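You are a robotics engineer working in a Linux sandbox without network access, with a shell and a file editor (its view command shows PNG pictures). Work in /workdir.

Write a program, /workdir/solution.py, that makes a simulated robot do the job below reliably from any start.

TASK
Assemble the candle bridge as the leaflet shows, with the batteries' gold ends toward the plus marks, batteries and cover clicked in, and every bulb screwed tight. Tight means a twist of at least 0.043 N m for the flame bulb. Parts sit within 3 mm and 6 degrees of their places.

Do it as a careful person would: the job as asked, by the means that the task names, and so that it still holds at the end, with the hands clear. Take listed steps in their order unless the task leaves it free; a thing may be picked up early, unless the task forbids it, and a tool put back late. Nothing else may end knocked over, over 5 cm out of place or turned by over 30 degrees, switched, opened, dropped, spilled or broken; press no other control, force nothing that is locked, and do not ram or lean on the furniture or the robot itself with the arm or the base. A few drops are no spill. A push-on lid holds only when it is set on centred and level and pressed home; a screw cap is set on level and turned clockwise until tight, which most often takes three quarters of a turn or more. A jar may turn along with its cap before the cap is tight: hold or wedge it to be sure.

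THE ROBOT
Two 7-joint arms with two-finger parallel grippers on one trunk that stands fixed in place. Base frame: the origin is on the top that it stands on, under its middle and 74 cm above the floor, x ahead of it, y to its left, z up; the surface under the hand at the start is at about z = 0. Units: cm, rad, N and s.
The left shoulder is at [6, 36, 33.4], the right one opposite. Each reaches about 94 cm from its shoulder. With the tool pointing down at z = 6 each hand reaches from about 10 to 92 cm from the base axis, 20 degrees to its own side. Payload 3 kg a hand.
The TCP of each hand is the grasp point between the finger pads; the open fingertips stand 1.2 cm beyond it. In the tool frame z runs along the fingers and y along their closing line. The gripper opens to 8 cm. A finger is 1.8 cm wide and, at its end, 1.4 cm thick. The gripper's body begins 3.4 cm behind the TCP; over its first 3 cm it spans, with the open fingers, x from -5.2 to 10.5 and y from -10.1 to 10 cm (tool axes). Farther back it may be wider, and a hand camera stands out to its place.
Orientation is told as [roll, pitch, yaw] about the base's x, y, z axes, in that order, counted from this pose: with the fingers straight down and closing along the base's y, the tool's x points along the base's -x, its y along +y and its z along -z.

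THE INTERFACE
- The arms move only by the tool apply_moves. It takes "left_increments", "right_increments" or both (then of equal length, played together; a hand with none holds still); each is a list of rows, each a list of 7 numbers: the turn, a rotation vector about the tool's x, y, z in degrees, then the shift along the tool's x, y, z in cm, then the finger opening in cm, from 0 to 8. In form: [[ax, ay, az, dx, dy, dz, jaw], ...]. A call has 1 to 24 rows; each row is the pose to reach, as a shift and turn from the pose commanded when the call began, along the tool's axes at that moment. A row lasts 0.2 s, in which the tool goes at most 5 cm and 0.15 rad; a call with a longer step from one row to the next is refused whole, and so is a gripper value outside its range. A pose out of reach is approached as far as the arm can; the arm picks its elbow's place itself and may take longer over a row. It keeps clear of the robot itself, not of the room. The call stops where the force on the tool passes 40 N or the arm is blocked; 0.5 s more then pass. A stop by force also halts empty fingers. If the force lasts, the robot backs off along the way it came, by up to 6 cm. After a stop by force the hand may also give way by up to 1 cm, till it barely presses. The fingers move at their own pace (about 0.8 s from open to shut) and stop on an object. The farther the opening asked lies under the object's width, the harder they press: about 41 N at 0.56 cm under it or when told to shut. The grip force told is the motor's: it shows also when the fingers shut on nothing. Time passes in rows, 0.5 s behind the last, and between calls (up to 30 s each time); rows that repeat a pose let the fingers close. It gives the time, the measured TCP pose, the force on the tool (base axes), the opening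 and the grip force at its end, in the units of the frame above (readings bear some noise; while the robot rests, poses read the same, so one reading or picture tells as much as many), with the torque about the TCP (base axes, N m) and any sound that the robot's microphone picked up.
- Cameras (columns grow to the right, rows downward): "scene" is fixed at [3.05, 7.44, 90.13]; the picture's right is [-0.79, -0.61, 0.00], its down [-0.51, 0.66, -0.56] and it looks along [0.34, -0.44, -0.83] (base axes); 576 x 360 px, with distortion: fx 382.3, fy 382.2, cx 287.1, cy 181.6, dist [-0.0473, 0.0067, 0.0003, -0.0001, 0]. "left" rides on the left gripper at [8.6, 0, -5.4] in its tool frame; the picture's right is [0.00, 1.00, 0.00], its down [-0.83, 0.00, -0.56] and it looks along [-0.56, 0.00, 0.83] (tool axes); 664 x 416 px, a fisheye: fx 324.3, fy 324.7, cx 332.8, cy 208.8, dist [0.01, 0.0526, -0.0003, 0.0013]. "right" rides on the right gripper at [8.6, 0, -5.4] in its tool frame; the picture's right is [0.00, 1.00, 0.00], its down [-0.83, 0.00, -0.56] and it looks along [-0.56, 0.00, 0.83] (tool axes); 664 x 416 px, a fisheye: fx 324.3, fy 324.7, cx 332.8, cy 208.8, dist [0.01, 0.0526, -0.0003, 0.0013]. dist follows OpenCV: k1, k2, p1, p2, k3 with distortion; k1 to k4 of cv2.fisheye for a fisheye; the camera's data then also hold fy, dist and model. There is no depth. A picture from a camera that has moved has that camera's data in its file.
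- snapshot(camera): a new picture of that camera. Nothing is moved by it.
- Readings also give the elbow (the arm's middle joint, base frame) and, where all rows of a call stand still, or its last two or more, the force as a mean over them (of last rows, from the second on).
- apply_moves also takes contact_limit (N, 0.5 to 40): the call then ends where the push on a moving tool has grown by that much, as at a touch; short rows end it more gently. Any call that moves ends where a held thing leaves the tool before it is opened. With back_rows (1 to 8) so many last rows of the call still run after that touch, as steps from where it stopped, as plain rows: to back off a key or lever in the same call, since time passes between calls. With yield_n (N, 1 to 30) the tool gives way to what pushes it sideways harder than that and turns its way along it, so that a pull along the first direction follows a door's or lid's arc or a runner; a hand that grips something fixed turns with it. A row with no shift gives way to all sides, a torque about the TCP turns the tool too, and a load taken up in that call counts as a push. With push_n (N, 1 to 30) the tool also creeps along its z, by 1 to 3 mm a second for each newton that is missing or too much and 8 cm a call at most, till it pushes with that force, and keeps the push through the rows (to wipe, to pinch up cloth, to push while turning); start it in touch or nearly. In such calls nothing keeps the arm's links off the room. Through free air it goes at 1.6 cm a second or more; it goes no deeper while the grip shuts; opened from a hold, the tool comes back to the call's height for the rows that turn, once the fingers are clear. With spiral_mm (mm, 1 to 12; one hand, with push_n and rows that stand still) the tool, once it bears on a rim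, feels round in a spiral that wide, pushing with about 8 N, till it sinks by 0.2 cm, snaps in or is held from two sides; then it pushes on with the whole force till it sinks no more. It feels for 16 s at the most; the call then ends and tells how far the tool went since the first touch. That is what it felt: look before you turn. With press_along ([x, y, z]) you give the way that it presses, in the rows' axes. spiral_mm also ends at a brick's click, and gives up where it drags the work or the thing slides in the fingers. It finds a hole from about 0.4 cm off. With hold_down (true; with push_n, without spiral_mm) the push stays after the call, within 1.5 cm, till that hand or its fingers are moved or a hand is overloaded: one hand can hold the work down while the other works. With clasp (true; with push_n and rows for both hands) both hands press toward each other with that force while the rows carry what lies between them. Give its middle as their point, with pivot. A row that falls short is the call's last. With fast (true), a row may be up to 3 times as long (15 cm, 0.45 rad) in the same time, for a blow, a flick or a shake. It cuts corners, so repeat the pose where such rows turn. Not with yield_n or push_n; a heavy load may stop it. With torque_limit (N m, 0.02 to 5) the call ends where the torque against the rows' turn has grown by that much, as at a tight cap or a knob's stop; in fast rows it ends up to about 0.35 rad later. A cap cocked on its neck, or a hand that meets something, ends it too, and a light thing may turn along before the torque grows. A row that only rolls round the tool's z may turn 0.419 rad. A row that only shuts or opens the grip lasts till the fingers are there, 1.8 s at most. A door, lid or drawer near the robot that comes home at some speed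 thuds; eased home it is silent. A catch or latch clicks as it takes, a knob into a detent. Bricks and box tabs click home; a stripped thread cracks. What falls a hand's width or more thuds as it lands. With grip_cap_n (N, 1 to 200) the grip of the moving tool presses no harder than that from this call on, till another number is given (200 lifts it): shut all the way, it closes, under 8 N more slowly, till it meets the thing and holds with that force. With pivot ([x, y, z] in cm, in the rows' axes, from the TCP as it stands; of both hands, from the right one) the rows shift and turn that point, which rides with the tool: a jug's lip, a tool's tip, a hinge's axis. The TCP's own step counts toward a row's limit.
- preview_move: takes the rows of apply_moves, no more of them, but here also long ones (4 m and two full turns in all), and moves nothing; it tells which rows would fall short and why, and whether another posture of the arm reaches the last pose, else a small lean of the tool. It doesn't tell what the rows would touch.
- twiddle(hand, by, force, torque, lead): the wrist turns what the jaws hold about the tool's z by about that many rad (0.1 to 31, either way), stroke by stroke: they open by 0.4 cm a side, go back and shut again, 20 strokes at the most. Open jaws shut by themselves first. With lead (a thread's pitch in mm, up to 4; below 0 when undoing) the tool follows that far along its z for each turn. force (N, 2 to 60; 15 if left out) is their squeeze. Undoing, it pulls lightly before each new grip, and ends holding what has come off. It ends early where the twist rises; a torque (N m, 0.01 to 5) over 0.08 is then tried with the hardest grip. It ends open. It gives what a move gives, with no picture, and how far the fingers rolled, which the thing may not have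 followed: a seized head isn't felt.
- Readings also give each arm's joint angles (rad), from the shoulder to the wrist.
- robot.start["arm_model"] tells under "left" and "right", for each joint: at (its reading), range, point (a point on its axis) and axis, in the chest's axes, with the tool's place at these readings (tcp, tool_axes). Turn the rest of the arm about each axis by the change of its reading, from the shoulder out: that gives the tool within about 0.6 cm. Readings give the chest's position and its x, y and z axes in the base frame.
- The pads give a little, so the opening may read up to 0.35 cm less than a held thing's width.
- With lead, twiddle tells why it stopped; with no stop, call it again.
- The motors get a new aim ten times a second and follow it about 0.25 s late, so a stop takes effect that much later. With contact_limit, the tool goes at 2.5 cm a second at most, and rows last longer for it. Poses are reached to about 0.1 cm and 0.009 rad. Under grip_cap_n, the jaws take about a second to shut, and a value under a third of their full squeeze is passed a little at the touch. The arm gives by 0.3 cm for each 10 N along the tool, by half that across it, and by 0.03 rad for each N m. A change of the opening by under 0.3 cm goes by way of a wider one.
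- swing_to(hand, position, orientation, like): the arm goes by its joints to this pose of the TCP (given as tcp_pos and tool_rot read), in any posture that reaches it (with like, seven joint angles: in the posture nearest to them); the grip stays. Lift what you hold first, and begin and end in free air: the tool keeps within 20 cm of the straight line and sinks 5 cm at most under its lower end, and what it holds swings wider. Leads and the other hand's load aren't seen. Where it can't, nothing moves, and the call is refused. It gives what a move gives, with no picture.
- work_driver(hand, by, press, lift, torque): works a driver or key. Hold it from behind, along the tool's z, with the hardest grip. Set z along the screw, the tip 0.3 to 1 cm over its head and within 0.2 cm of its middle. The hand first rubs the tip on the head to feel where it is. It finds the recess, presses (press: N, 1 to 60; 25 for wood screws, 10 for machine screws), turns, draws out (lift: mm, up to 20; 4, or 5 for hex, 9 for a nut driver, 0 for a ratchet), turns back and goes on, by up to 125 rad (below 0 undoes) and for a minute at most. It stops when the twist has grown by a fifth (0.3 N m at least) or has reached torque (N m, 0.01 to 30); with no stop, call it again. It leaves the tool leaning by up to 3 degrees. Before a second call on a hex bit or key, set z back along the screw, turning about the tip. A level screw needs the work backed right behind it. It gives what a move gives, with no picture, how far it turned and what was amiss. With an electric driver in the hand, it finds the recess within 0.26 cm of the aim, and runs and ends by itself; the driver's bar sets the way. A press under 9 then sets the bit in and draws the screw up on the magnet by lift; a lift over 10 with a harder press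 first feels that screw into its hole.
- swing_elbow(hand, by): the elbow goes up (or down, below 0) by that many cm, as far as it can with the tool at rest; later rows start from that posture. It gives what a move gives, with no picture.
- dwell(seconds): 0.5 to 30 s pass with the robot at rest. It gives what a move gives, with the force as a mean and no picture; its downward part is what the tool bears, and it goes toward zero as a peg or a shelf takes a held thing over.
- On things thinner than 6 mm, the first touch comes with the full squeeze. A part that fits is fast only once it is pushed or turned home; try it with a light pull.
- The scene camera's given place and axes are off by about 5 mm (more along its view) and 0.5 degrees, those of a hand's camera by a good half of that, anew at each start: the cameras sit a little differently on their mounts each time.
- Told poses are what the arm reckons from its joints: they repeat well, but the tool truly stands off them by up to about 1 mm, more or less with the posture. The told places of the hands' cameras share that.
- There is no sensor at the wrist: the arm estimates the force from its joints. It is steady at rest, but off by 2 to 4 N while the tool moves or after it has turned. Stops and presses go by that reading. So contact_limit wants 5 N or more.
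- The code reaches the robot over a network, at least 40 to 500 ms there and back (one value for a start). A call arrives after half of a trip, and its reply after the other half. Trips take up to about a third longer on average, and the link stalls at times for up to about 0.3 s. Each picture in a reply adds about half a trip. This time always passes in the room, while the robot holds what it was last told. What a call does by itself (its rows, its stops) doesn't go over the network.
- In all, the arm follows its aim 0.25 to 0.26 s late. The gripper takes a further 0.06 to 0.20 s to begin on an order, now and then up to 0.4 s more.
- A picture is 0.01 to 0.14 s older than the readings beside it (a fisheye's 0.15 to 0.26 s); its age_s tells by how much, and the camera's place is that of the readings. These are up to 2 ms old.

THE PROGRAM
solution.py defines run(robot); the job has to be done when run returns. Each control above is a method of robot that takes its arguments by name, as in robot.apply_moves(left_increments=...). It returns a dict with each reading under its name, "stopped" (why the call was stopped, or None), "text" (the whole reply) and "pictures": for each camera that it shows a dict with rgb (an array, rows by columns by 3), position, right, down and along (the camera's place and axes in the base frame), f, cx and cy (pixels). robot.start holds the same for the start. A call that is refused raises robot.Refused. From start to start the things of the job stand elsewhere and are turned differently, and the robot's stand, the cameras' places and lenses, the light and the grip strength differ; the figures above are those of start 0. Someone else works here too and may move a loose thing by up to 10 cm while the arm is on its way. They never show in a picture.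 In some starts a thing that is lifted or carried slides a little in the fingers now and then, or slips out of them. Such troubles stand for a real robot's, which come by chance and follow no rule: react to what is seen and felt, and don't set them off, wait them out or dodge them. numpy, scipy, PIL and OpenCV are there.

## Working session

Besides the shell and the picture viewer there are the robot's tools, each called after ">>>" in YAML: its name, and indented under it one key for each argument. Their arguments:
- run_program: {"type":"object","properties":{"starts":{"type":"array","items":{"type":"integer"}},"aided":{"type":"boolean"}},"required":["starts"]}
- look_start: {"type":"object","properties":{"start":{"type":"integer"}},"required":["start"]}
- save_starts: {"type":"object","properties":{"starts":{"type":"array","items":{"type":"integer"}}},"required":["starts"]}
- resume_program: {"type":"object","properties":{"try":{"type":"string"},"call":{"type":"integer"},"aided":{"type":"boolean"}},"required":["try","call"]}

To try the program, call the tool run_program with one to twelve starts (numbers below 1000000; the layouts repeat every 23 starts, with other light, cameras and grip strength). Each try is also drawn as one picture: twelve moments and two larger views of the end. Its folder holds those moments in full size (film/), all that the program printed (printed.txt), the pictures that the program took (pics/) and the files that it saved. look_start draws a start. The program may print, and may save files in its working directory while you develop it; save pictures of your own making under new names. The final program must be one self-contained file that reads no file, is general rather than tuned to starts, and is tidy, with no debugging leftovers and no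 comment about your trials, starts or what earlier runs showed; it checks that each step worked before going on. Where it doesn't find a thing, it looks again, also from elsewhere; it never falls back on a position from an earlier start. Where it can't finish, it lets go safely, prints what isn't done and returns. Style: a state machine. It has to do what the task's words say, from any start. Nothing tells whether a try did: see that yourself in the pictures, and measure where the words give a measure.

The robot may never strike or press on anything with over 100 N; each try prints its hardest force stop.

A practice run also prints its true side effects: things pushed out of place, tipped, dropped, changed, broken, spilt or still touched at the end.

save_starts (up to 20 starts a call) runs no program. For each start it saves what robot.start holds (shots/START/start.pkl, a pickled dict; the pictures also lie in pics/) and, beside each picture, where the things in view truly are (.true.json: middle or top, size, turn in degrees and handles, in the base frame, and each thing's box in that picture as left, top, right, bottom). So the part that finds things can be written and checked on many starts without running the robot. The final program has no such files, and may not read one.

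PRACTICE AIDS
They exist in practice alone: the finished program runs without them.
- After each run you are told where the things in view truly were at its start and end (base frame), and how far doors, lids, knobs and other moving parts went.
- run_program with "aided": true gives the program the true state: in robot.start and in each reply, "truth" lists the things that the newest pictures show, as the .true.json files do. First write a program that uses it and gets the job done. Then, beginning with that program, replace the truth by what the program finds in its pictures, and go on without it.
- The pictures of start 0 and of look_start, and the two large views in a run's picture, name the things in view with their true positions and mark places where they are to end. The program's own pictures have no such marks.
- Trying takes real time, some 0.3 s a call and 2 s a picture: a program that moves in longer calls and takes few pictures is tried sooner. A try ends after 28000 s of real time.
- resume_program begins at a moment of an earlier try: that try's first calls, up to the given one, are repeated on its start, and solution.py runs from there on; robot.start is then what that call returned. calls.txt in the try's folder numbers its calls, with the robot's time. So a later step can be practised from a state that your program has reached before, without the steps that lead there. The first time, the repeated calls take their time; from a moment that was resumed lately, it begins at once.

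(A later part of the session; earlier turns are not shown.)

>>> run_program:
  starts: [192,202,206,199,200,197,194,204,187,190]
  aided: true

```text
start 192: the program ran to its end; ended at 2108 s after 967 calls; force stops 0; side effects: none; picture: runs/037_start192/film.png
truly, at the start (base frame, cm): candle bridge middle [22.1, -19.7, 7.4], turned -5.0 degrees; drip ring middle [24.3, 16.8, 0.6], turned 14.0 degrees; candle sleeve middle [16.9, 3.7, 2.9], turned -108.0 degrees; drip ring middle [56.6, 10.5, 0.6], turned 53.0 degrees; candle sleeve middle [50.7, -14.0, 2.9], turned -51.0 degrees; drip ring middle [28.1, -3.0, 0.6], turned 110.0 degrees; candle sleeve middle [50.8, -24.7, 2.9], turned -16.0 degrees; drip ring middle [54.8, 18.5, 0.6], turned 94.0 degrees; candle sleeve middle [57.5, 13.8, 2.9], turned -52.0 degrees; drip ring middle [40.5, -4.4, 0.6], turned -174.0 degrees; candle sleeve middle [60.1, 7.0, 1.0], turned 48.0 degrees; flame bulb middle [58.1, -51.0, 2.6], turned 143.0 degrees; flame bulb middle [55.7, -46.5, 2.6], turned -64.0 degrees; flame bulb middle [38.9, -32.9, 2.6], turned 175.0 degrees; flame bulb middle [47.7, -56.6, 2.6], turned 165.0 degrees; flame bulb middle [45.0, -16.8, 2.6], turned -23.0 degrees
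truly, at the end (base frame, cm): candle bridge middle [22.3, -18.2, 7.4], turned -6.0 degrees; drip ring middle [28.7, -15.4, 6.2], turned 14.0 degrees; candle sleeve middle [28.6, -15.4, 9.6], turned -107.0 degrees; drip ring middle [22.7, -14.8, 8.4], turned -113.0 degrees; drip ring middle [10.8, -13.4, 4.0], turned 4.0 degrees; candle sleeve middle [34.6, -15.9, 7.4], turned 164.0 degrees; drip ring middle [16.7, -14.1, 6.2], turned 152.0 degrees; candle sleeve middle [16.7, -14.1, 9.6], turned -113.0 degrees; drip ring middle [34.6, -15.9, 4.0], turned -99.0 degrees; candle sleeve middle [22.7, -14.8, 11.8], turned 67.0 degrees; flame bulb middle [22.7, -14.7, 16.4], turned 99.0 degrees; flame bulb middle [28.7, -15.4, 14.2], turned -105.0 degrees; flame bulb middle [34.6, -16.0, 12.0], turned -121.0 degrees; flame bulb middle [16.7, -14.1, 14.2], turned -103.0 degrees; flame bulb middle [10.7, -13.5, 12.0], turned -138.0 degrees; battery cover middle [21.9, -21.8, 2.8], turned 174.0 degrees
done: battery at -3 cm
done: battery at +3 cm
done: cover at +0 cm
done: drip ring at -12 cm
done: drip ring at +12 cm
done: drip ring at -6 cm
done: drip ring at +6 cm
done: drip ring at +0 cm
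done: sleeve at -12 cm
done: sleeve at +12 cm
done: sleeve at -6 cm
done: sleeve at +6 cm
insert: the sleeve does not go onto its place
insert: the sleeve does not go onto its place
done: sleeve at +0 cm
done: bulb at -12 cm
done: bulb at +12 cm
done: bulb at -6 cm
done: bulb at +6 cm
done: bulb at +0 cm
the candle bridge is assembled

start 202: the program ran to its end; ended at 2268 s after 940 calls; force stops 0; side effects: none; picture: runs/037_start202/film.png
truly, at the start (base frame, cm): candle bridge middle [20.2, -57.7, 7.4], turned -176.0 degrees; drip ring middle [39.5, -44.2, 0.6], turned 55.0 degrees; candle sleeve middle [37.7, -20.8, 2.9], turned -29.0 degrees; drip ring middle [22.0, -36.7, 0.6], turned 152.0 degrees; candle sleeve middle [27.8, -21.1, 2.9], turned -179.0 degrees; drip ring middle [63.9, -20.3, 0.6], turned 132.0 degrees; candle sleeve middle [45.0, -14.2, 4.0], turned -141.0 degrees; drip ring middle [33.8, -21.0, 0.6], turned -165.0 degrees; candle sleeve middle [19.7, -33.3, 2.9], turned 36.0 degrees; drip ring middle [44.7, -14.9, 0.6], turned -98.0 degrees; candle sleeve middle [45.9, -39.0, 2.9], turned 112.0 degrees; flame bulb middle [8.3, -68.8, 2.6], turned 40.0 degrees; flame bulb middle [12.6, -70.3, 2.6], turned -176.0 degrees; flame bulb middle [63.5, -82.0, 2.6], turned -65.0 degrees; flame bulb middle [44.0, -58.2, 2.6], turned 82.0 degrees; flame bulb middle [39.1, -88.1, 2.6], turned 46.0 degrees
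truly, at the end (base frame, cm): candle bridge middle [24.1, -59.3, 7.4], turned -175.0 degrees; drip ring middle [36.4, -61.8, 4.0], turned 19.0 degrees; candle sleeve middle [12.5, -63.8, 7.4], turned 91.0 degrees; drip ring middle [18.5, -63.3, 6.2], turned 111.0 degrees; candle sleeve middle [18.5, -63.3, 9.6], turned 54.0 degrees; drip ring middle [12.5, -63.7, 4.0], turned -105.0 degrees; candle sleeve middle [30.4, -62.3, 9.6], turned -53.0 degrees; drip ring middle [30.5, -62.4, 6.2], turned -18.0 degrees; candle sleeve middle [24.4, -62.8, 11.8], turned -6.0 degrees; drip ring middle [24.4, -62.8, 8.4], turned -144.0 degrees; candle sleeve middle [36.4, -61.8, 7.4], turned 96.0 degrees; flame bulb middle [24.4, -62.8, 16.4], turned 123.0 degrees; flame bulb middle [18.4, -63.3, 14.2], turned -164.0 degrees; flame bulb middle [30.4, -62.3, 14.2], turned -120.0 degrees; flame bulb middle [36.4, -61.8, 12.0], turned 100.0 degrees; flame bulb middle [12.5, -63.8, 12.0], turned 20.0 degrees
done: battery at -3 cm
done: battery at +3 cm
done: cover at +0 cm
done: drip ring at -12 cm
done: drip ring at +12 cm
done: drip ring at -6 cm
done: drip ring at +6 cm
done: drip ring at +0 cm
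done: sleeve at -12 cm
done: sleeve at +12 cm
done: sleeve at -6 cm
done: sleeve at +6 cm
done: sleeve at +0 cm
done: bulb at -12 cm
done: bulb at +12 cm
done: bulb at -6 cm
done: bulb at +6 cm
done: bulb at +0 cm
the candle bridge is assembled

start 206: the program ran to its end; ended at 2070 s after 855 calls; force stops 0; side effects: none; picture: runs/037_start206/film.png
truly, at the start (base frame, cm): candle bridge middle [33.3, -28.5, 7.4], turned -90.0 degrees; drip ring middle [12.0, 0.4, 0.6], turned -142.0 degrees; candle sleeve middle [43.7, 6.3, 2.9], turned -153.0 degrees; drip ring middle [23.0, 3.8, 0.6], turned 8.0 degrees; candle sleeve middle [44.9, -11.5, 2.9], turned -29.0 degrees; drip ring middle [22.2, -20.3, 0.6], turned -15.0 degrees; candle sleeve middle [16.9, 3.8, 2.9], turned -118.0 degrees; drip ring middle [39.2, 2.9, 0.6], turned -54.0 degrees; candle sleeve middle [49.3, 5.0, 2.9], turned -27.0 degrees; drip ring middle [48.2, -13.9, 0.6], turned 113.0 degrees; candle sleeve middle [24.9, 9.9, 2.9], turned 88.0 degrees; flame bulb middle [12.5, -23.6, 2.6], turned 35.0 degrees; flame bulb middle [18.8, -16.4, 2.6], turned -147.0 degrees; flame bulb middle [35.5, -57.7, 2.6], turned 85.0 degrees; flame bulb middle [23.3, -27.6, 2.6], turned -143.0 degrees; flame bulb middle [60.3, -65.2, 2.6], turned -20.0 degrees
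truly, at the end (base frame, cm): candle bridge middle [33.8, -28.4, 7.4], turned -91.0 degrees; drip ring middle [37.2, -28.4, 8.4], turned -66.0 degrees; candle sleeve middle [37.2, -34.4, 9.6], turned -62.0 degrees; drip ring middle [37.1, -40.4, 4.0], turned -142.0 degrees; candle sleeve middle [37.3, -22.5, 9.6], turned -74.0 degrees; drip ring middle [37.4, -16.5, 4.0], turned 136.0 degrees; candle sleeve middle [37.1, -40.4, 7.4], turned 29.0 degrees; drip ring middle [37.3, -22.4, 6.2], turned -174.0 degrees; candle sleeve middle [37.4, -16.5, 7.4], turned 50.0 degrees; drip ring middle [37.2, -34.4, 6.2], turned -7.0 degrees; candle sleeve middle [37.2, -28.4, 11.8], turned 118.0 degrees; flame bulb middle [37.3, -28.4, 16.4], turned 85.0 degrees; flame bulb middle [37.3, -22.4, 14.2], turned 111.0 degrees; flame bulb middle [37.2, -34.4, 14.2], turned -107.0 degrees; flame bulb middle [37.4, -16.4, 12.0], turned 14.0 degrees; flame bulb middle [37.1, -40.4, 12.0], turned -15.0 degrees
done: battery at -3 cm
look: the hand does not get to its pose
look: the hand does not get to its pose
look: the hand does not get to its pose
look: the hand does not get to its pose
done: battery at +3 cm
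done: cover at +0 cm
done: drip ring at -12 cm
done: drip ring at +12 cm
done: drip ring at -6 cm
done: drip ring at +6 cm
done: drip ring at +0 cm
done: sleeve at -12 cm
done: sleeve at +12 cm
done: sleeve at -6 cm
done: sleeve at +6 cm
done: sleeve at +0 cm
done: bulb at -12 cm
done: bulb at +12 cm
done: bulb at -6 cm
done: bulb at +6 cm
done: bulb at +0 cm
the candle bridge is assembled

start 199: the program ran to its end; ended at 2138 s after 913 calls; force stops 1, the hardest at 40 N; side effects: none; picture: runs/037_start199/film.png
truly, at the start (base frame, cm): candle bridge middle [33.3, 1.5, 7.4], turned -90.0 degrees; drip ring middle [25.9, 37.6, 0.6], turned -20.0 degrees; candle sleeve middle [54.4, 39.6, 2.9], turned 130.0 degrees; drip ring middle [20.8, 15.9, 0.6], turned 18.0 degrees; candle sleeve middle [44.8, 13.6, 2.9], turned -4.0 degrees; drip ring middle [14.8, 25.5, 0.6], turned -100.0 degrees; candle sleeve middle [21.1, -4.6, 2.9], turned 10.0 degrees; drip ring middle [66.5, 31.1, 0.6], turned 151.0 degrees; candle sleeve middle [24.7, 32.2, 1.0], turned -6.0 degrees; drip ring middle [37.1, 32.0, 0.6], turned 73.0 degrees; candle sleeve middle [45.7, 33.2, 2.9], turned 47.0 degrees; flame bulb middle [21.1, 4.8, 2.6], turned 52.0 degrees; flame bulb middle [35.3, -29.5, 2.6], turned -138.0 degrees; flame bulb middle [38.1, -40.1, 2.6], turned 111.0 degrees; flame bulb middle [16.0, -5.3, 2.6], turned -142.0 degrees; flame bulb middle [49.7, -34.2, 3.4], turned -28.0 degrees
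truly, at the end (base frame, cm): candle bridge middle [33.3, 1.4, 7.4], turned -90.0 degrees; drip ring middle [36.8, 7.4, 6.2], turned -8.0 degrees; candle sleeve middle [36.7, -10.6, 7.4], turned 69.0 degrees; drip ring middle [36.7, -10.6, 4.0], turned -119.0 degrees; candle sleeve middle [36.8, 13.4, 7.4], turned 25.0 degrees; drip ring middle [36.8, 1.4, 8.4], turned -16.0 degrees; candle sleeve middle [36.7, 7.4, 9.6], turned -51.0 degrees; drip ring middle [36.7, -4.6, 6.2], turned -26.0 degrees; candle sleeve middle [36.8, 1.4, 11.8], turned 82.0 degrees; drip ring middle [36.8, 13.3, 4.0], turned 178.0 degrees; candle sleeve middle [36.7, -4.6, 9.6], turned 0.0 degrees; flame bulb middle [36.7, -10.6, 12.0], turned -169.0 degrees; flame bulb middle [36.8, 13.4, 12.0], turned 30.0 degrees; flame bulb middle [36.8, 1.4, 16.4], turned 115.0 degrees; flame bulb middle [36.7, -4.6, 14.2], turned -63.0 degrees; flame bulb middle [36.8, 7.4, 14.2], turned 35.0 degrees
pick: the fingers closed to 0.0 cm at the battery
done: battery at -3 cm
pick: the fingers closed to 5.2 cm at the battery
pick: the fingers closed to 5.2 cm at the battery
pick: the fingers closed to 5.2 cm at the battery
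pick: the fingers closed to 5.2 cm at the battery
no way to the battery at +3 cm yet
done: battery at +3 cm
insert: stopped in row 3 (left hand): the force on the tool passed its limit at 40 N (the readings are from after the stop); the commanded pose is now the measured one
done: cover at +0 cm
done: drip ring at -12 cm
done: drip ring at +12 cm
done: drip ring at -6 cm
done: drip ring at +6 cm
done: drip ring at +0 cm
done: sleeve at -12 cm
done: sleeve at +12 cm
done: sleeve at -6 cm
done: sleeve at +6 cm
done: sleeve at +0 cm
done: bulb at -12 cm
done: bulb at +12 cm
done: bulb at -6 cm
done: bulb at +6 cm
done: bulb at +0 cm
the candle bridge is assembled

start 200: the program ran to its end; ended at 1993 s after 887 calls; force stops 0; side effects: none; picture: runs/037_start200/film.png
truly, at the start (base frame, cm): candle bridge middle [26.9, -29.5, 7.4], turned 98.0 degrees; drip ring middle [7.1, -20.1, 0.6], turned -156.0 degrees; candle sleeve middle [44.2, 1.3, 2.9], turned -85.0 degrees; drip ring middle [9.6, -5.7, 0.6], turned -42.0 degrees; candle sleeve middle [16.3, -1.4, 2.9], turned -35.0 degrees; drip ring middle [39.5, -20.4, 0.6], turned 99.0 degrees; candle sleeve middle [15.3, -23.0, 2.9], turned -21.0 degrees; drip ring middle [29.4, 1.2, 0.6], turned 91.0 degrees; candle sleeve middle [28.5, -9.4, 2.9], turned -144.0 degrees; drip ring middle [66.1, -0.8, 0.6], turned -66.0 degrees; candle sleeve middle [65.3, 0.2, 4.0], turned -137.0 degrees; flame bulb middle [16.2, -54.4, 2.6], turned 94.0 degrees; flame bulb middle [22.8, -59.7, 2.6], turned 36.0 degrees; flame bulb middle [38.6, -32.2, 2.6], turned -80.0 degrees; flame bulb middle [60.3, -61.5, 2.6], turned 76.0 degrees; flame bulb middle [42.5, -43.3, 2.6], turned -112.0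 degrees
truly, at the end (base frame, cm): candle bridge middle [29.8, -27.9, 7.4], turned 95.0 degrees; drip ring middle [26.9, -34.2, 6.2], turned 55.0 degrees; candle sleeve middle [25.8, -22.3, 9.6], turned -23.0 degrees; drip ring middle [25.8, -22.2, 6.2], turned 63.0 degrees; candle sleeve middle [27.3, -40.2, 7.4], turned 52.0 degrees; drip ring middle [27.3, -40.2, 4.0], turned 175.0 degrees; candle sleeve middle [26.2, -28.2, 11.8], turned -176.0 degrees; drip ring middle [25.3, -16.3, 4.0], turned 108.0 degrees; candle sleeve middle [25.2, -16.3, 7.4], turned -141.0 degrees; drip ring middle [26.3, -28.2, 8.4], turned -99.0 degrees; candle sleeve middle [26.9, -34.1, 9.6], turned 129.0 degrees; flame bulb middle [26.3, -28.2, 16.4], turned 172.0 degrees; flame bulb middle [25.8, -22.2, 14.2], turned 112.0 degrees; flame bulb middle [27.3, -40.2, 12.0], turned -60.0 degrees; flame bulb middle [25.2, -16.2, 12.0], turned 170.0 degrees; flame bulb middle [26.8, -34.2, 14.2], turned -92.0 degrees
done: battery at -3 cm
done: battery at +3 cm
done: cover at +0 cm
done: drip ring at -12 cm
done: drip ring at +12 cm
done: drip ring at -6 cm
done: drip ring at +6 cm
no way to the drip ring at +0 cm yet
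done: drip ring at +0 cm
done: sleeve at -12 cm
done: sleeve at +12 cm
done: sleeve at -6 cm
done: sleeve at +6 cm
done: sleeve at +0 cm
done: bulb at -12 cm
done: bulb at +12 cm
done: bulb at -6 cm
done: bulb at +6 cm
done: bulb at +0 cm
the candle bridge is assembled

start 197: the program ran to its end; ended at 1930 s after 875 calls; force stops 0; side effects: none; picture: runs/037_start197/film.png
truly, at the start (base frame, cm): candle bridge middle [30.8, -7.6, 7.4], turned -85.0 degrees; candle sleeve middle [17.6, 26.7, 2.9], turned 101.0 degrees; drip ring middle [17.3, 11.8, 0.6], turned -28.0 degrees; candle sleeve middle [31.9, 29.0, 2.9], turned 81.0 degrees; drip ring middle [29.5, 21.0, 0.6], turned 56.0 degrees; candle sleeve middle [14.2, 13.2, 1.8], turned 58.0 degrees; drip ring middle [48.5, 2.8, 0.6], turned -132.0 degrees; candle sleeve middle [54.4, 30.2, 2.9], turned -98.0 degrees; drip ring middle [65.6, 20.6, 0.6], turned 11.0 degrees; candle sleeve middle [44.8, 25.3, 2.9], turned -34.0 degrees; flame bulb middle [63.1, -31.9, 2.6], turned 26.0 degrees; flame bulb middle [18.1, -10.3, 2.6], turned -121.0 degrees; flame bulb middle [48.7, -11.8, 2.6], turned -131.0 degrees; flame bulb middle [47.6, -48.3, 2.6], turned -80.0 degrees; flame bulb middle [43.3, -21.1, 2.6], turned -165.0 degrees; battery middle [33.1, -36.2, 1.3], turned -4.0 degrees
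truly, at the end (base frame, cm): candle bridge middle [31.2, -7.6, 7.4], turned -84.0 degrees; drip ring middle [34.1, -1.3, 6.2], turned 144.0 degrees; candle sleeve middle [35.3, -13.1, 9.6], turned 162.0 degrees; drip ring middle [34.8, -7.2, 8.4], turned -40.0 degrees; candle sleeve middle [33.5, 4.7, 7.4], turned 10.0 degrees; drip ring middle [35.9, -19.2, 4.0], turned -93.0 degrees; candle sleeve middle [34.7, -7.2, 11.8], turned 128.0 degrees; drip ring middle [33.5, 4.7, 4.0], turned 23.0 degrees; candle sleeve middle [36.0, -19.1, 7.4], turned 157.0 degrees; drip ring middle [35.3, -13.1, 6.2], turned -142.0 degrees; candle sleeve middle [34.1, -1.2, 9.6], turned 55.0 degrees; flame bulb middle [34.7, -7.2, 16.4], turned 150.0 degrees; flame bulb middle [33.4, 4.7, 12.0], turned 63.0 degrees; flame bulb middle [36.0, -19.2, 12.0], turned 157.0 degrees; flame bulb middle [34.1, -1.3, 14.2], turned -49.0 degrees; flame bulb middle [35.3, -13.2, 14.2], turned 109.0 degrees
done: battery at -3 cm
done: battery at +3 cm
done: cover at +0 cm
done: drip ring at -12 cm
done: drip ring at +12 cm
done: drip ring at -6 cm
done: drip ring at +6 cm
no way to the drip ring at +0 cm yet
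done: drip ring at +0 cm
done: sleeve at -12 cm
done: sleeve at +12 cm
done: sleeve at -6 cm
done: sleeve at +6 cm
done: sleeve at +0 cm
done: bulb at -12 cm
done: bulb at +12 cm
done: bulb at -6 cm
done: bulb at +6 cm
done: bulb at +0 cm
the candle bridge is assembled

start 194: the program ran to its end; ended at 928 s after 484 calls; force stops 0; side effects: none; picture: runs/037_start194/film.png
truly, at the start (base frame, cm): candle bridge middle [33.1, -9.9, 7.4], turned -89.0 degrees; drip ring middle [46.0, 4.1, 0.6], turned -46.0 degrees; candle sleeve middle [34.4, 12.4, 4.1], turned -43.0 degrees; candle sleeve middle [60.9, 23.9, 2.9], turned -118.0 degrees; drip ring middle [58.2, 19.9, 0.6], turned 70.0 degrees; drip ring middle [46.0, -18.1, 0.6], turned -9.0 degrees; candle sleeve middle [49.3, 5.7, 2.9], turned -31.0 degrees; drip ring middle [58.3, 27.9, 0.6], turned 159.0 degrees; candle sleeve middle [51.5, 18.4, 2.9], turned 23.0 degrees; flame bulb middle [48.2, -5.0, 2.6], turned 6.0 degrees; flame bulb middle [47.3, -13.0, 2.6], turned 9.0 degrees; flame bulb middle [43.4, -6.9, 2.6], turned -109.0 degrees; battery middle [62.9, -33.5, 1.3], turned -172.0 degrees; battery middle [61.0, -40.9, 1.3], turned -141.0 degrees; battery cover middle [32.4, -44.0, 1.6], turned -3.0 degrees; bridge leaflet middle [63.9, -8.5, 13.3], turned -90.0 degrees
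truly, at the end (base frame, cm): candle bridge middle [33.4, -9.9, 7.4], turned -90.0 degrees; drip ring middle [36.9, -15.9, 6.2], turned 44.0 degrees; candle sleeve middle [34.4, 12.4, 4.1], turned -43.0 degrees; drip ring middle [13.2, 26.7, 0.6], turned -63.0 degrees; candle sleeve middle [60.9, 23.9, 2.9], turned -118.0 degrees; drip ring middle [36.9, -21.9, 4.0], turned 138.0 degrees; candle sleeve middle [19.6, 10.2, 2.9], turned -71.0 degrees; drip ring middle [37.0, -3.9, 6.2], turned -84.0 degrees; candle sleeve middle [49.3, 5.7, 2.9], turned -31.0 degrees; drip ring middle [36.9, 2.1, 4.0], turned 159.0 degrees; candle sleeve middle [51.5, 18.4, 2.9], turned 23.0 degrees; flame bulb middle [21.6, -18.2, 2.6], turned 22.0 degrees; flame bulb middle [11.2, -15.2, 2.6], turned 144.0 degrees; flame bulb middle [48.2, -5.0, 2.6], turned 6.0 degrees; flame bulb middle [47.3, -13.0, 2.6], turned 9.0 degrees; flame bulb middle [43.4, -6.9, 2.6], turned -109.0 degrees
done: battery at -3 cm
done: battery at +3 cm
carry: stopped (right hand): the held thing left the tool; the commanded pose is now the measured one
done: cover at +0 cm
pick: the fingers closed to 0.0 cm at the drip ring
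done: drip ring at -12 cm
done: drip ring at +12 cm
done: drip ring at -6 cm
done: drip ring at +6 cm
no way to the drip ring at +0 cm yet
no way to the drip ring at +0 cm yet
no way to the drip ring at +0 cm yet
no way to the drip ring at +0 cm yet
no way to the drip ring at +0 cm yet
no way to the drip ring at +0 cm yet
not done: drip ring at +0 cm, sleeve at -12 cm, sleeve at +12 cm, sleeve at -6 cm, sleeve at +6 cm, sleeve at +0 cm, bulb at -12 cm, bulb at +12 cm, bulb at -6 cm, bulb at +6 cm, bulb at +0 cm

start 204: the program ran to its end; ended at 2119 s after 886 calls; force stops 0; side effects: none; picture: runs/037_start204/film.png
truly, at the start (base frame, cm): candle bridge middle [33.3, -0.1, 7.4], turned -95.0 degrees; drip ring middle [22.1, 38.8, 0.6], turned -163.0 degrees; candle sleeve middle [20.0, 40.8, 2.9], turned 65.0 degrees; drip ring middle [21.3, 17.0, 0.6], turned 3.0 degrees; candle sleeve middle [25.8, 40.0, 2.9], turned 0.0 degrees; drip ring middle [46.8, -1.6, 0.6], turned 148.0 degrees; candle sleeve middle [17.3, 2.6, 2.9], turned -104.0 degrees; drip ring middle [32.2, 35.7, 0.6], turned -150.0 degrees; candle sleeve middle [15.8, 8.8, 2.9], turned 81.0 degrees; drip ring middle [43.8, 32.3, 0.6], turned -14.0 degrees; candle sleeve middle [22.6, 9.2, 2.9], turned 5.0 degrees; flame bulb middle [57.1, -21.6, 2.6], turned -135.0 degrees; flame bulb middle [23.3, -30.0, 2.6], turned -172.0 degrees; flame bulb middle [19.9, -9.7, 2.6], turned -39.0 degrees; battery middle [46.5, -10.5, 1.3], turned -32.0 degrees; battery middle [56.1, -36.4, 1.3], turned 25.0 degrees
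truly, at the end (base frame, cm): candle bridge middle [33.5, -0.2, 7.4], turned -94.0 degrees; drip ring middle [37.1, -0.5, 8.4], turned -88.0 degrees; candle sleeve middle [37.1, -0.4, 11.8], turned -178.0 degrees; drip ring middle [37.8, 11.5, 4.0], turned -162.0 degrees; candle sleeve middle [36.2, -12.4, 7.4], turned -43.0 degrees; drip ring middle [36.6, -6.4, 6.2], turned -63.0 degrees; candle sleeve middle [36.6, -6.4, 9.6], turned 162.0 degrees; drip ring middle [36.2, -12.4, 4.0], turned -106.0 degrees; candle sleeve middle [37.5, 5.5, 9.6], turned -128.0 degrees; drip ring middle [37.5, 5.5, 6.2], turned -179.0 degrees; candle sleeve middle [37.9, 11.5, 7.4], turned 65.0 degrees; flame bulb middle [36.6, -6.4, 14.2], turned -119.0 degrees; flame bulb middle [37.0, -0.4, 16.4], turned -10.0 degrees; flame bulb middle [37.8, 11.5, 12.0], turned 163.0 degrees; flame bulb middle [37.4, 5.6, 14.2], turned -26.0 degrees; flame bulb middle [36.2, -12.4, 12.0], turned 116.0 degrees
pick: the fingers closed to 0.0 cm at the battery
done: battery at -3 cm
done: battery at +3 cm
done: cover at +0 cm
done: drip ring at -12 cm
done: drip ring at +12 cm
done: drip ring at -6 cm
done: drip ring at +6 cm
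done: drip ring at +0 cm
done: sleeve at -12 cm
done: sleeve at +12 cm
done: sleeve at -6 cm
done: sleeve at +6 cm
done: sleeve at +0 cm
done: bulb at -12 cm
done: bulb at +12 cm
done: bulb at -6 cm
done: bulb at +6 cm
done: bulb at +0 cm
the candle bridge is assembled

start 187: the program ran to its end; ended at 2261 s after 894 calls; force stops 1, the hardest at 40 N; side effects: none; picture: runs/037_start187/film.png
truly, at the start (base frame, cm): candle bridge middle [36.3, -9.2, 7.4], turned -86.0 degrees; drip ring middle [10.5, -6.0, 0.6], turned -92.0 degrees; candle sleeve middle [52.1, 16.4, 2.9], turned -77.0 degrees; drip ring middle [58.4, 27.1, 0.6], turned -38.0 degrees; candle sleeve middle [30.0, 25.3, 1.0], turned 36.0 degrees; drip ring middle [6.9, 10.8, 0.6], turned 177.0 degrees; candle sleeve middle [51.9, 23.1, 2.9], turned -168.0 degrees; drip ring middle [34.5, 20.9, 0.6], turned 73.0 degrees; candle sleeve middle [44.8, 25.9, 2.9], turned -60.0 degrees; drip ring middle [18.7, 30.4, 0.6], turned 119.0 degrees; candle sleeve middle [22.7, 23.1, 2.9], turned -113.0 degrees; flame bulb middle [22.5, -4.5, 2.6], turned -74.0 degrees; flame bulb middle [49.3, -15.9, 2.6], turned -127.0 degrees; flame bulb middle [48.5, -1.0, 2.6], turned 147.0 degrees; flame bulb middle [42.6, -46.9, 2.6], turned 91.0 degrees; flame bulb middle [7.7, -15.5, 2.6], turned -91.0 degrees
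truly, at the end (base frame, cm): candle bridge middle [36.7, -9.3, 7.4], turned -85.0 degrees; drip ring middle [40.2, -9.0, 8.4], turned -82.0 degrees; candle sleeve middle [39.6, -3.0, 9.6], turned -33.0 degrees; drip ring middle [41.3, -20.9, 4.0], turned -157.0 degrees; candle sleeve middle [40.2, -9.0, 11.8], turned -98.0 degrees; drip ring middle [39.7, -3.0, 6.2], turned -167.0 degrees; candle sleeve middle [39.1, 3.0, 7.4], turned -4.0 degrees; drip ring middle [39.1, 3.0, 4.0], turned 43.0 degrees; candle sleeve middle [40.7, -15.0, 9.6], turned -1.0 degrees; drip ring middle [40.8, -15.0, 6.2], turned 144.0 degrees; candle sleeve middle [41.3, -21.0, 7.4], turned 172.0 degrees; flame bulb middle [39.1, 3.0, 12.0], turned 143.0 degrees; flame bulb middle [40.2, -9.0, 16.4], turned 88.0 degrees; flame bulb middle [39.6, -3.0, 14.2], turned 118.0 degrees; flame bulb middle [41.3, -20.9, 12.0], turned 20.0 degrees; flame bulb middle [40.7, -14.9, 14.2], turned -8.0 degrees
done: battery at -3 cm
done: battery at +3 cm
insert: stopped in row 3 (left hand): the force on the tool passed its limit at 40 N (the readings are from after the stop); the commanded pose is now the measured one
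done: cover at +0 cm
done: drip ring at -12 cm
done: drip ring at +12 cm
done: drip ring at -6 cm
pick: the fingers closed to 0.0 cm at the drip ring
done: drip ring at +6 cm
done: drip ring at +0 cm
done: sleeve at -12 cm
done: sleeve at +12 cm
done: sleeve at -6 cm
done: sleeve at +6 cm
done: sleeve at +0 cm
done: bulb at -12 cm
done: bulb at +12 cm
done: bulb at -6 cm
done: bulb at +6 cm
done: bulb at +0 cm
the candle bridge is assembled

start 190: the program ran to its end; ended at 2256 s after 902 calls; force stops 0; side effects: none; picture: runs/037_start190/film.png
truly, at the start (base frame, cm): candle bridge middle [12.8, -15.8, 7.4], turned 7.0 degrees; drip ring middle [5.8, 18.4, 0.6], turned 123.0 degrees; candle sleeve middle [43.6, 1.9, 2.9], turned 179.0 degrees; drip ring middle [34.7, 20.2, 0.6], turned 3.0 degrees; candle sleeve middle [17.9, 24.1, 2.9], turned 156.0 degrees; drip ring middle [51.6, 20.7, 0.6], turned 105.0 degrees; candle sleeve middle [18.5, -0.1, 2.9], turned -63.0 degrees; drip ring middle [30.2, 7.4, 0.6], turned 10.0 degrees; candle sleeve middle [31.0, 1.0, 2.9], turned 17.0 degrees; drip ring middle [43.9, 23.6, 0.6], turned 163.0 degrees; candle sleeve middle [11.0, 12.4, 2.9], turned -85.0 degrees; flame bulb middle [43.4, -7.5, 2.6], turned 122.0 degrees; flame bulb middle [38.8, -15.8, 2.6], turned 102.0 degrees; flame bulb middle [13.8, -2.2, 2.6], turned 157.0 degrees; flame bulb middle [40.5, -48.8, 2.6], turned -71.0 degrees; flame bulb middle [37.0, -7.4, 2.6], turned -138.0 degrees
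truly, at the end (base frame, cm): candle bridge middle [12.3, -15.2, 7.4], turned 8.0 degrees; drip ring middle [11.8, -11.7, 8.4], turned -134.0 degrees; candle sleeve middle [-0.1, -13.4, 7.4], turned -1.0 degrees; drip ring middle [17.8, -11.0, 6.2], turned 77.0 degrees; candle sleeve middle [11.8, -11.7, 11.8], turned -53.0 degrees; drip ring middle [5.9, -12.6, 6.2], turned -59.0 degrees; candle sleeve middle [5.9, -12.6, 9.6], turned -33.0 degrees; drip ring middle [23.7, -10.2, 4.0], turned -155.0 degrees; candle sleeve middle [23.7, -10.2, 7.4], turned 93.0 degrees; drip ring middle [-0.1, -13.4, 4.0], turned 119.0 degrees; candle sleeve middle [17.8, -10.9, 9.6], turned -86.0 degrees; flame bulb middle [-0.1, -13.4, 12.0], turned 97.0 degrees; flame bulb middle [5.9, -12.6, 14.2], turned 107.0 degrees; flame bulb middle [17.8, -11.0, 14.2], turned -169.0 degrees; flame bulb middle [11.8, -11.8, 16.4], turned 22.0 degrees; flame bulb middle [23.7, -10.1, 12.0], turned -58.0 degrees
done: battery at -3 cm
done: battery at +3 cm
done: cover at +0 cm
done: drip ring at -12 cm
done: drip ring at +12 cm
done: drip ring at -6 cm
done: drip ring at +6 cm
done: drip ring at +0 cm
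done: sleeve at -12 cm
done: sleeve at +12 cm
done: sleeve at -6 cm
done: sleeve at +6 cm
done: sleeve at +0 cm
done: bulb at -12 cm
done: bulb at +12 cm
done: bulb at -6 cm
done: bulb at +6 cm
done: bulb at +0 cm
the candle bridge is assembled
```

```bash
cd /workdir; ls; ls dev | head -150; wc -l src/*; ls runs | tail -30
```

```text
__pycache__
dbg.txt
dev
pics
runs
shots
solution.py
src
start0
v
ba.pkl
ba.py
ba2.py
ba3.py
ba4.py
cal0.pkl
cal1.pkl
cal10.pkl
cal11.pkl
cal12.pkl
cal13.pkl
cal14.pkl
cal15.pkl
cal16.pkl
cal17.pkl
cal18.pkl
cal19.pkl
cal2.pkl
cal20.pkl
cal21.pkl
cal22.pkl
cal3.pkl
cal4.pkl
cal5.pkl
cal6.pkl
cal7.pkl
cal8.pkl
cal9.pkl
cam.py
col.py
dbg.py
e1.py
e10.py
e11.py
e12.py
e13.py
e14.py
e2.py
e3.py
e4.py
e5.py
e6.py
e7.py
e8.py
e9.py
ed.py
ev.sh
lg.sh
lib.py
mk.sh
mont.py
mounts.pkl
ortho.py
pad.py
pad2.py
pad3.py
rect.py
showlog.py
sl.py
src_032
st.py
t1.py
t10.py
t11.py
t12.py
t13.py
t14.py
t15.py
t16.py
t17.py
t18.py
t19.py
t2.py
t20.py
t21.py
t22.py
t23.py
t24.py
t25.py
t26.py
t27.py
t28.py
t29.py
t3.py
t30.py
t31.py
t32.py
t33.py
t34.py
t35.py
t36.py
t37.py
t38.py
t39.py
t4.py
t40.py
t41.py
t42.py
t43.py
t44.py
t45.py
t46.py
t47.py
t48.py
t49.py
t5.py
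t50.py
t51.py
t52.py
t53.py
t54.py
t55.py
t56.py
t57.py
t58.py
t59.py
t6.py
t60.py
t61.py
t62.py
t63.py
t64.py
t65.py
t66.py
t67.py
t68.py
t69.py
t7.py
t70.py
t71.py
t72.py
t73.py
t74.py
t75.py
t76.py
t8.py
t9.py
tr.py
world0.pkl
world1.pkl
world10.pkl
world11.pkl
world12.pkl
world13.pkl
world14.pkl
world15.pkl
world16.pkl
world17.pkl
world18.pkl
world19.pkl
   135 src/a_head.py
   134 src/b_kin.py
    44 src/c2_hand.py
   143 src/c_shapes.py
   293 src/d_view.py
   164 src/e_find.py
    67 src/f_table.py
   146 src/g_scene.py
   474 src/h_plan.py
   113 src/i_hand.py
   457 src/j_job.py
  2170 total
031_start180
031_start181
031_start182
032_start161
032_start162
032_start163
032_start165
032_start166
032_start167
032_start170
032_start173
032_start175
032_start177
033_start177
034_start0
034_start3
035_start3
035_start4
036_start3
036_start4
037_start187
037_start190
037_start192
037_start194
037_start197
037_start199
037_start200
037_start202
037_start204
037_start206
```

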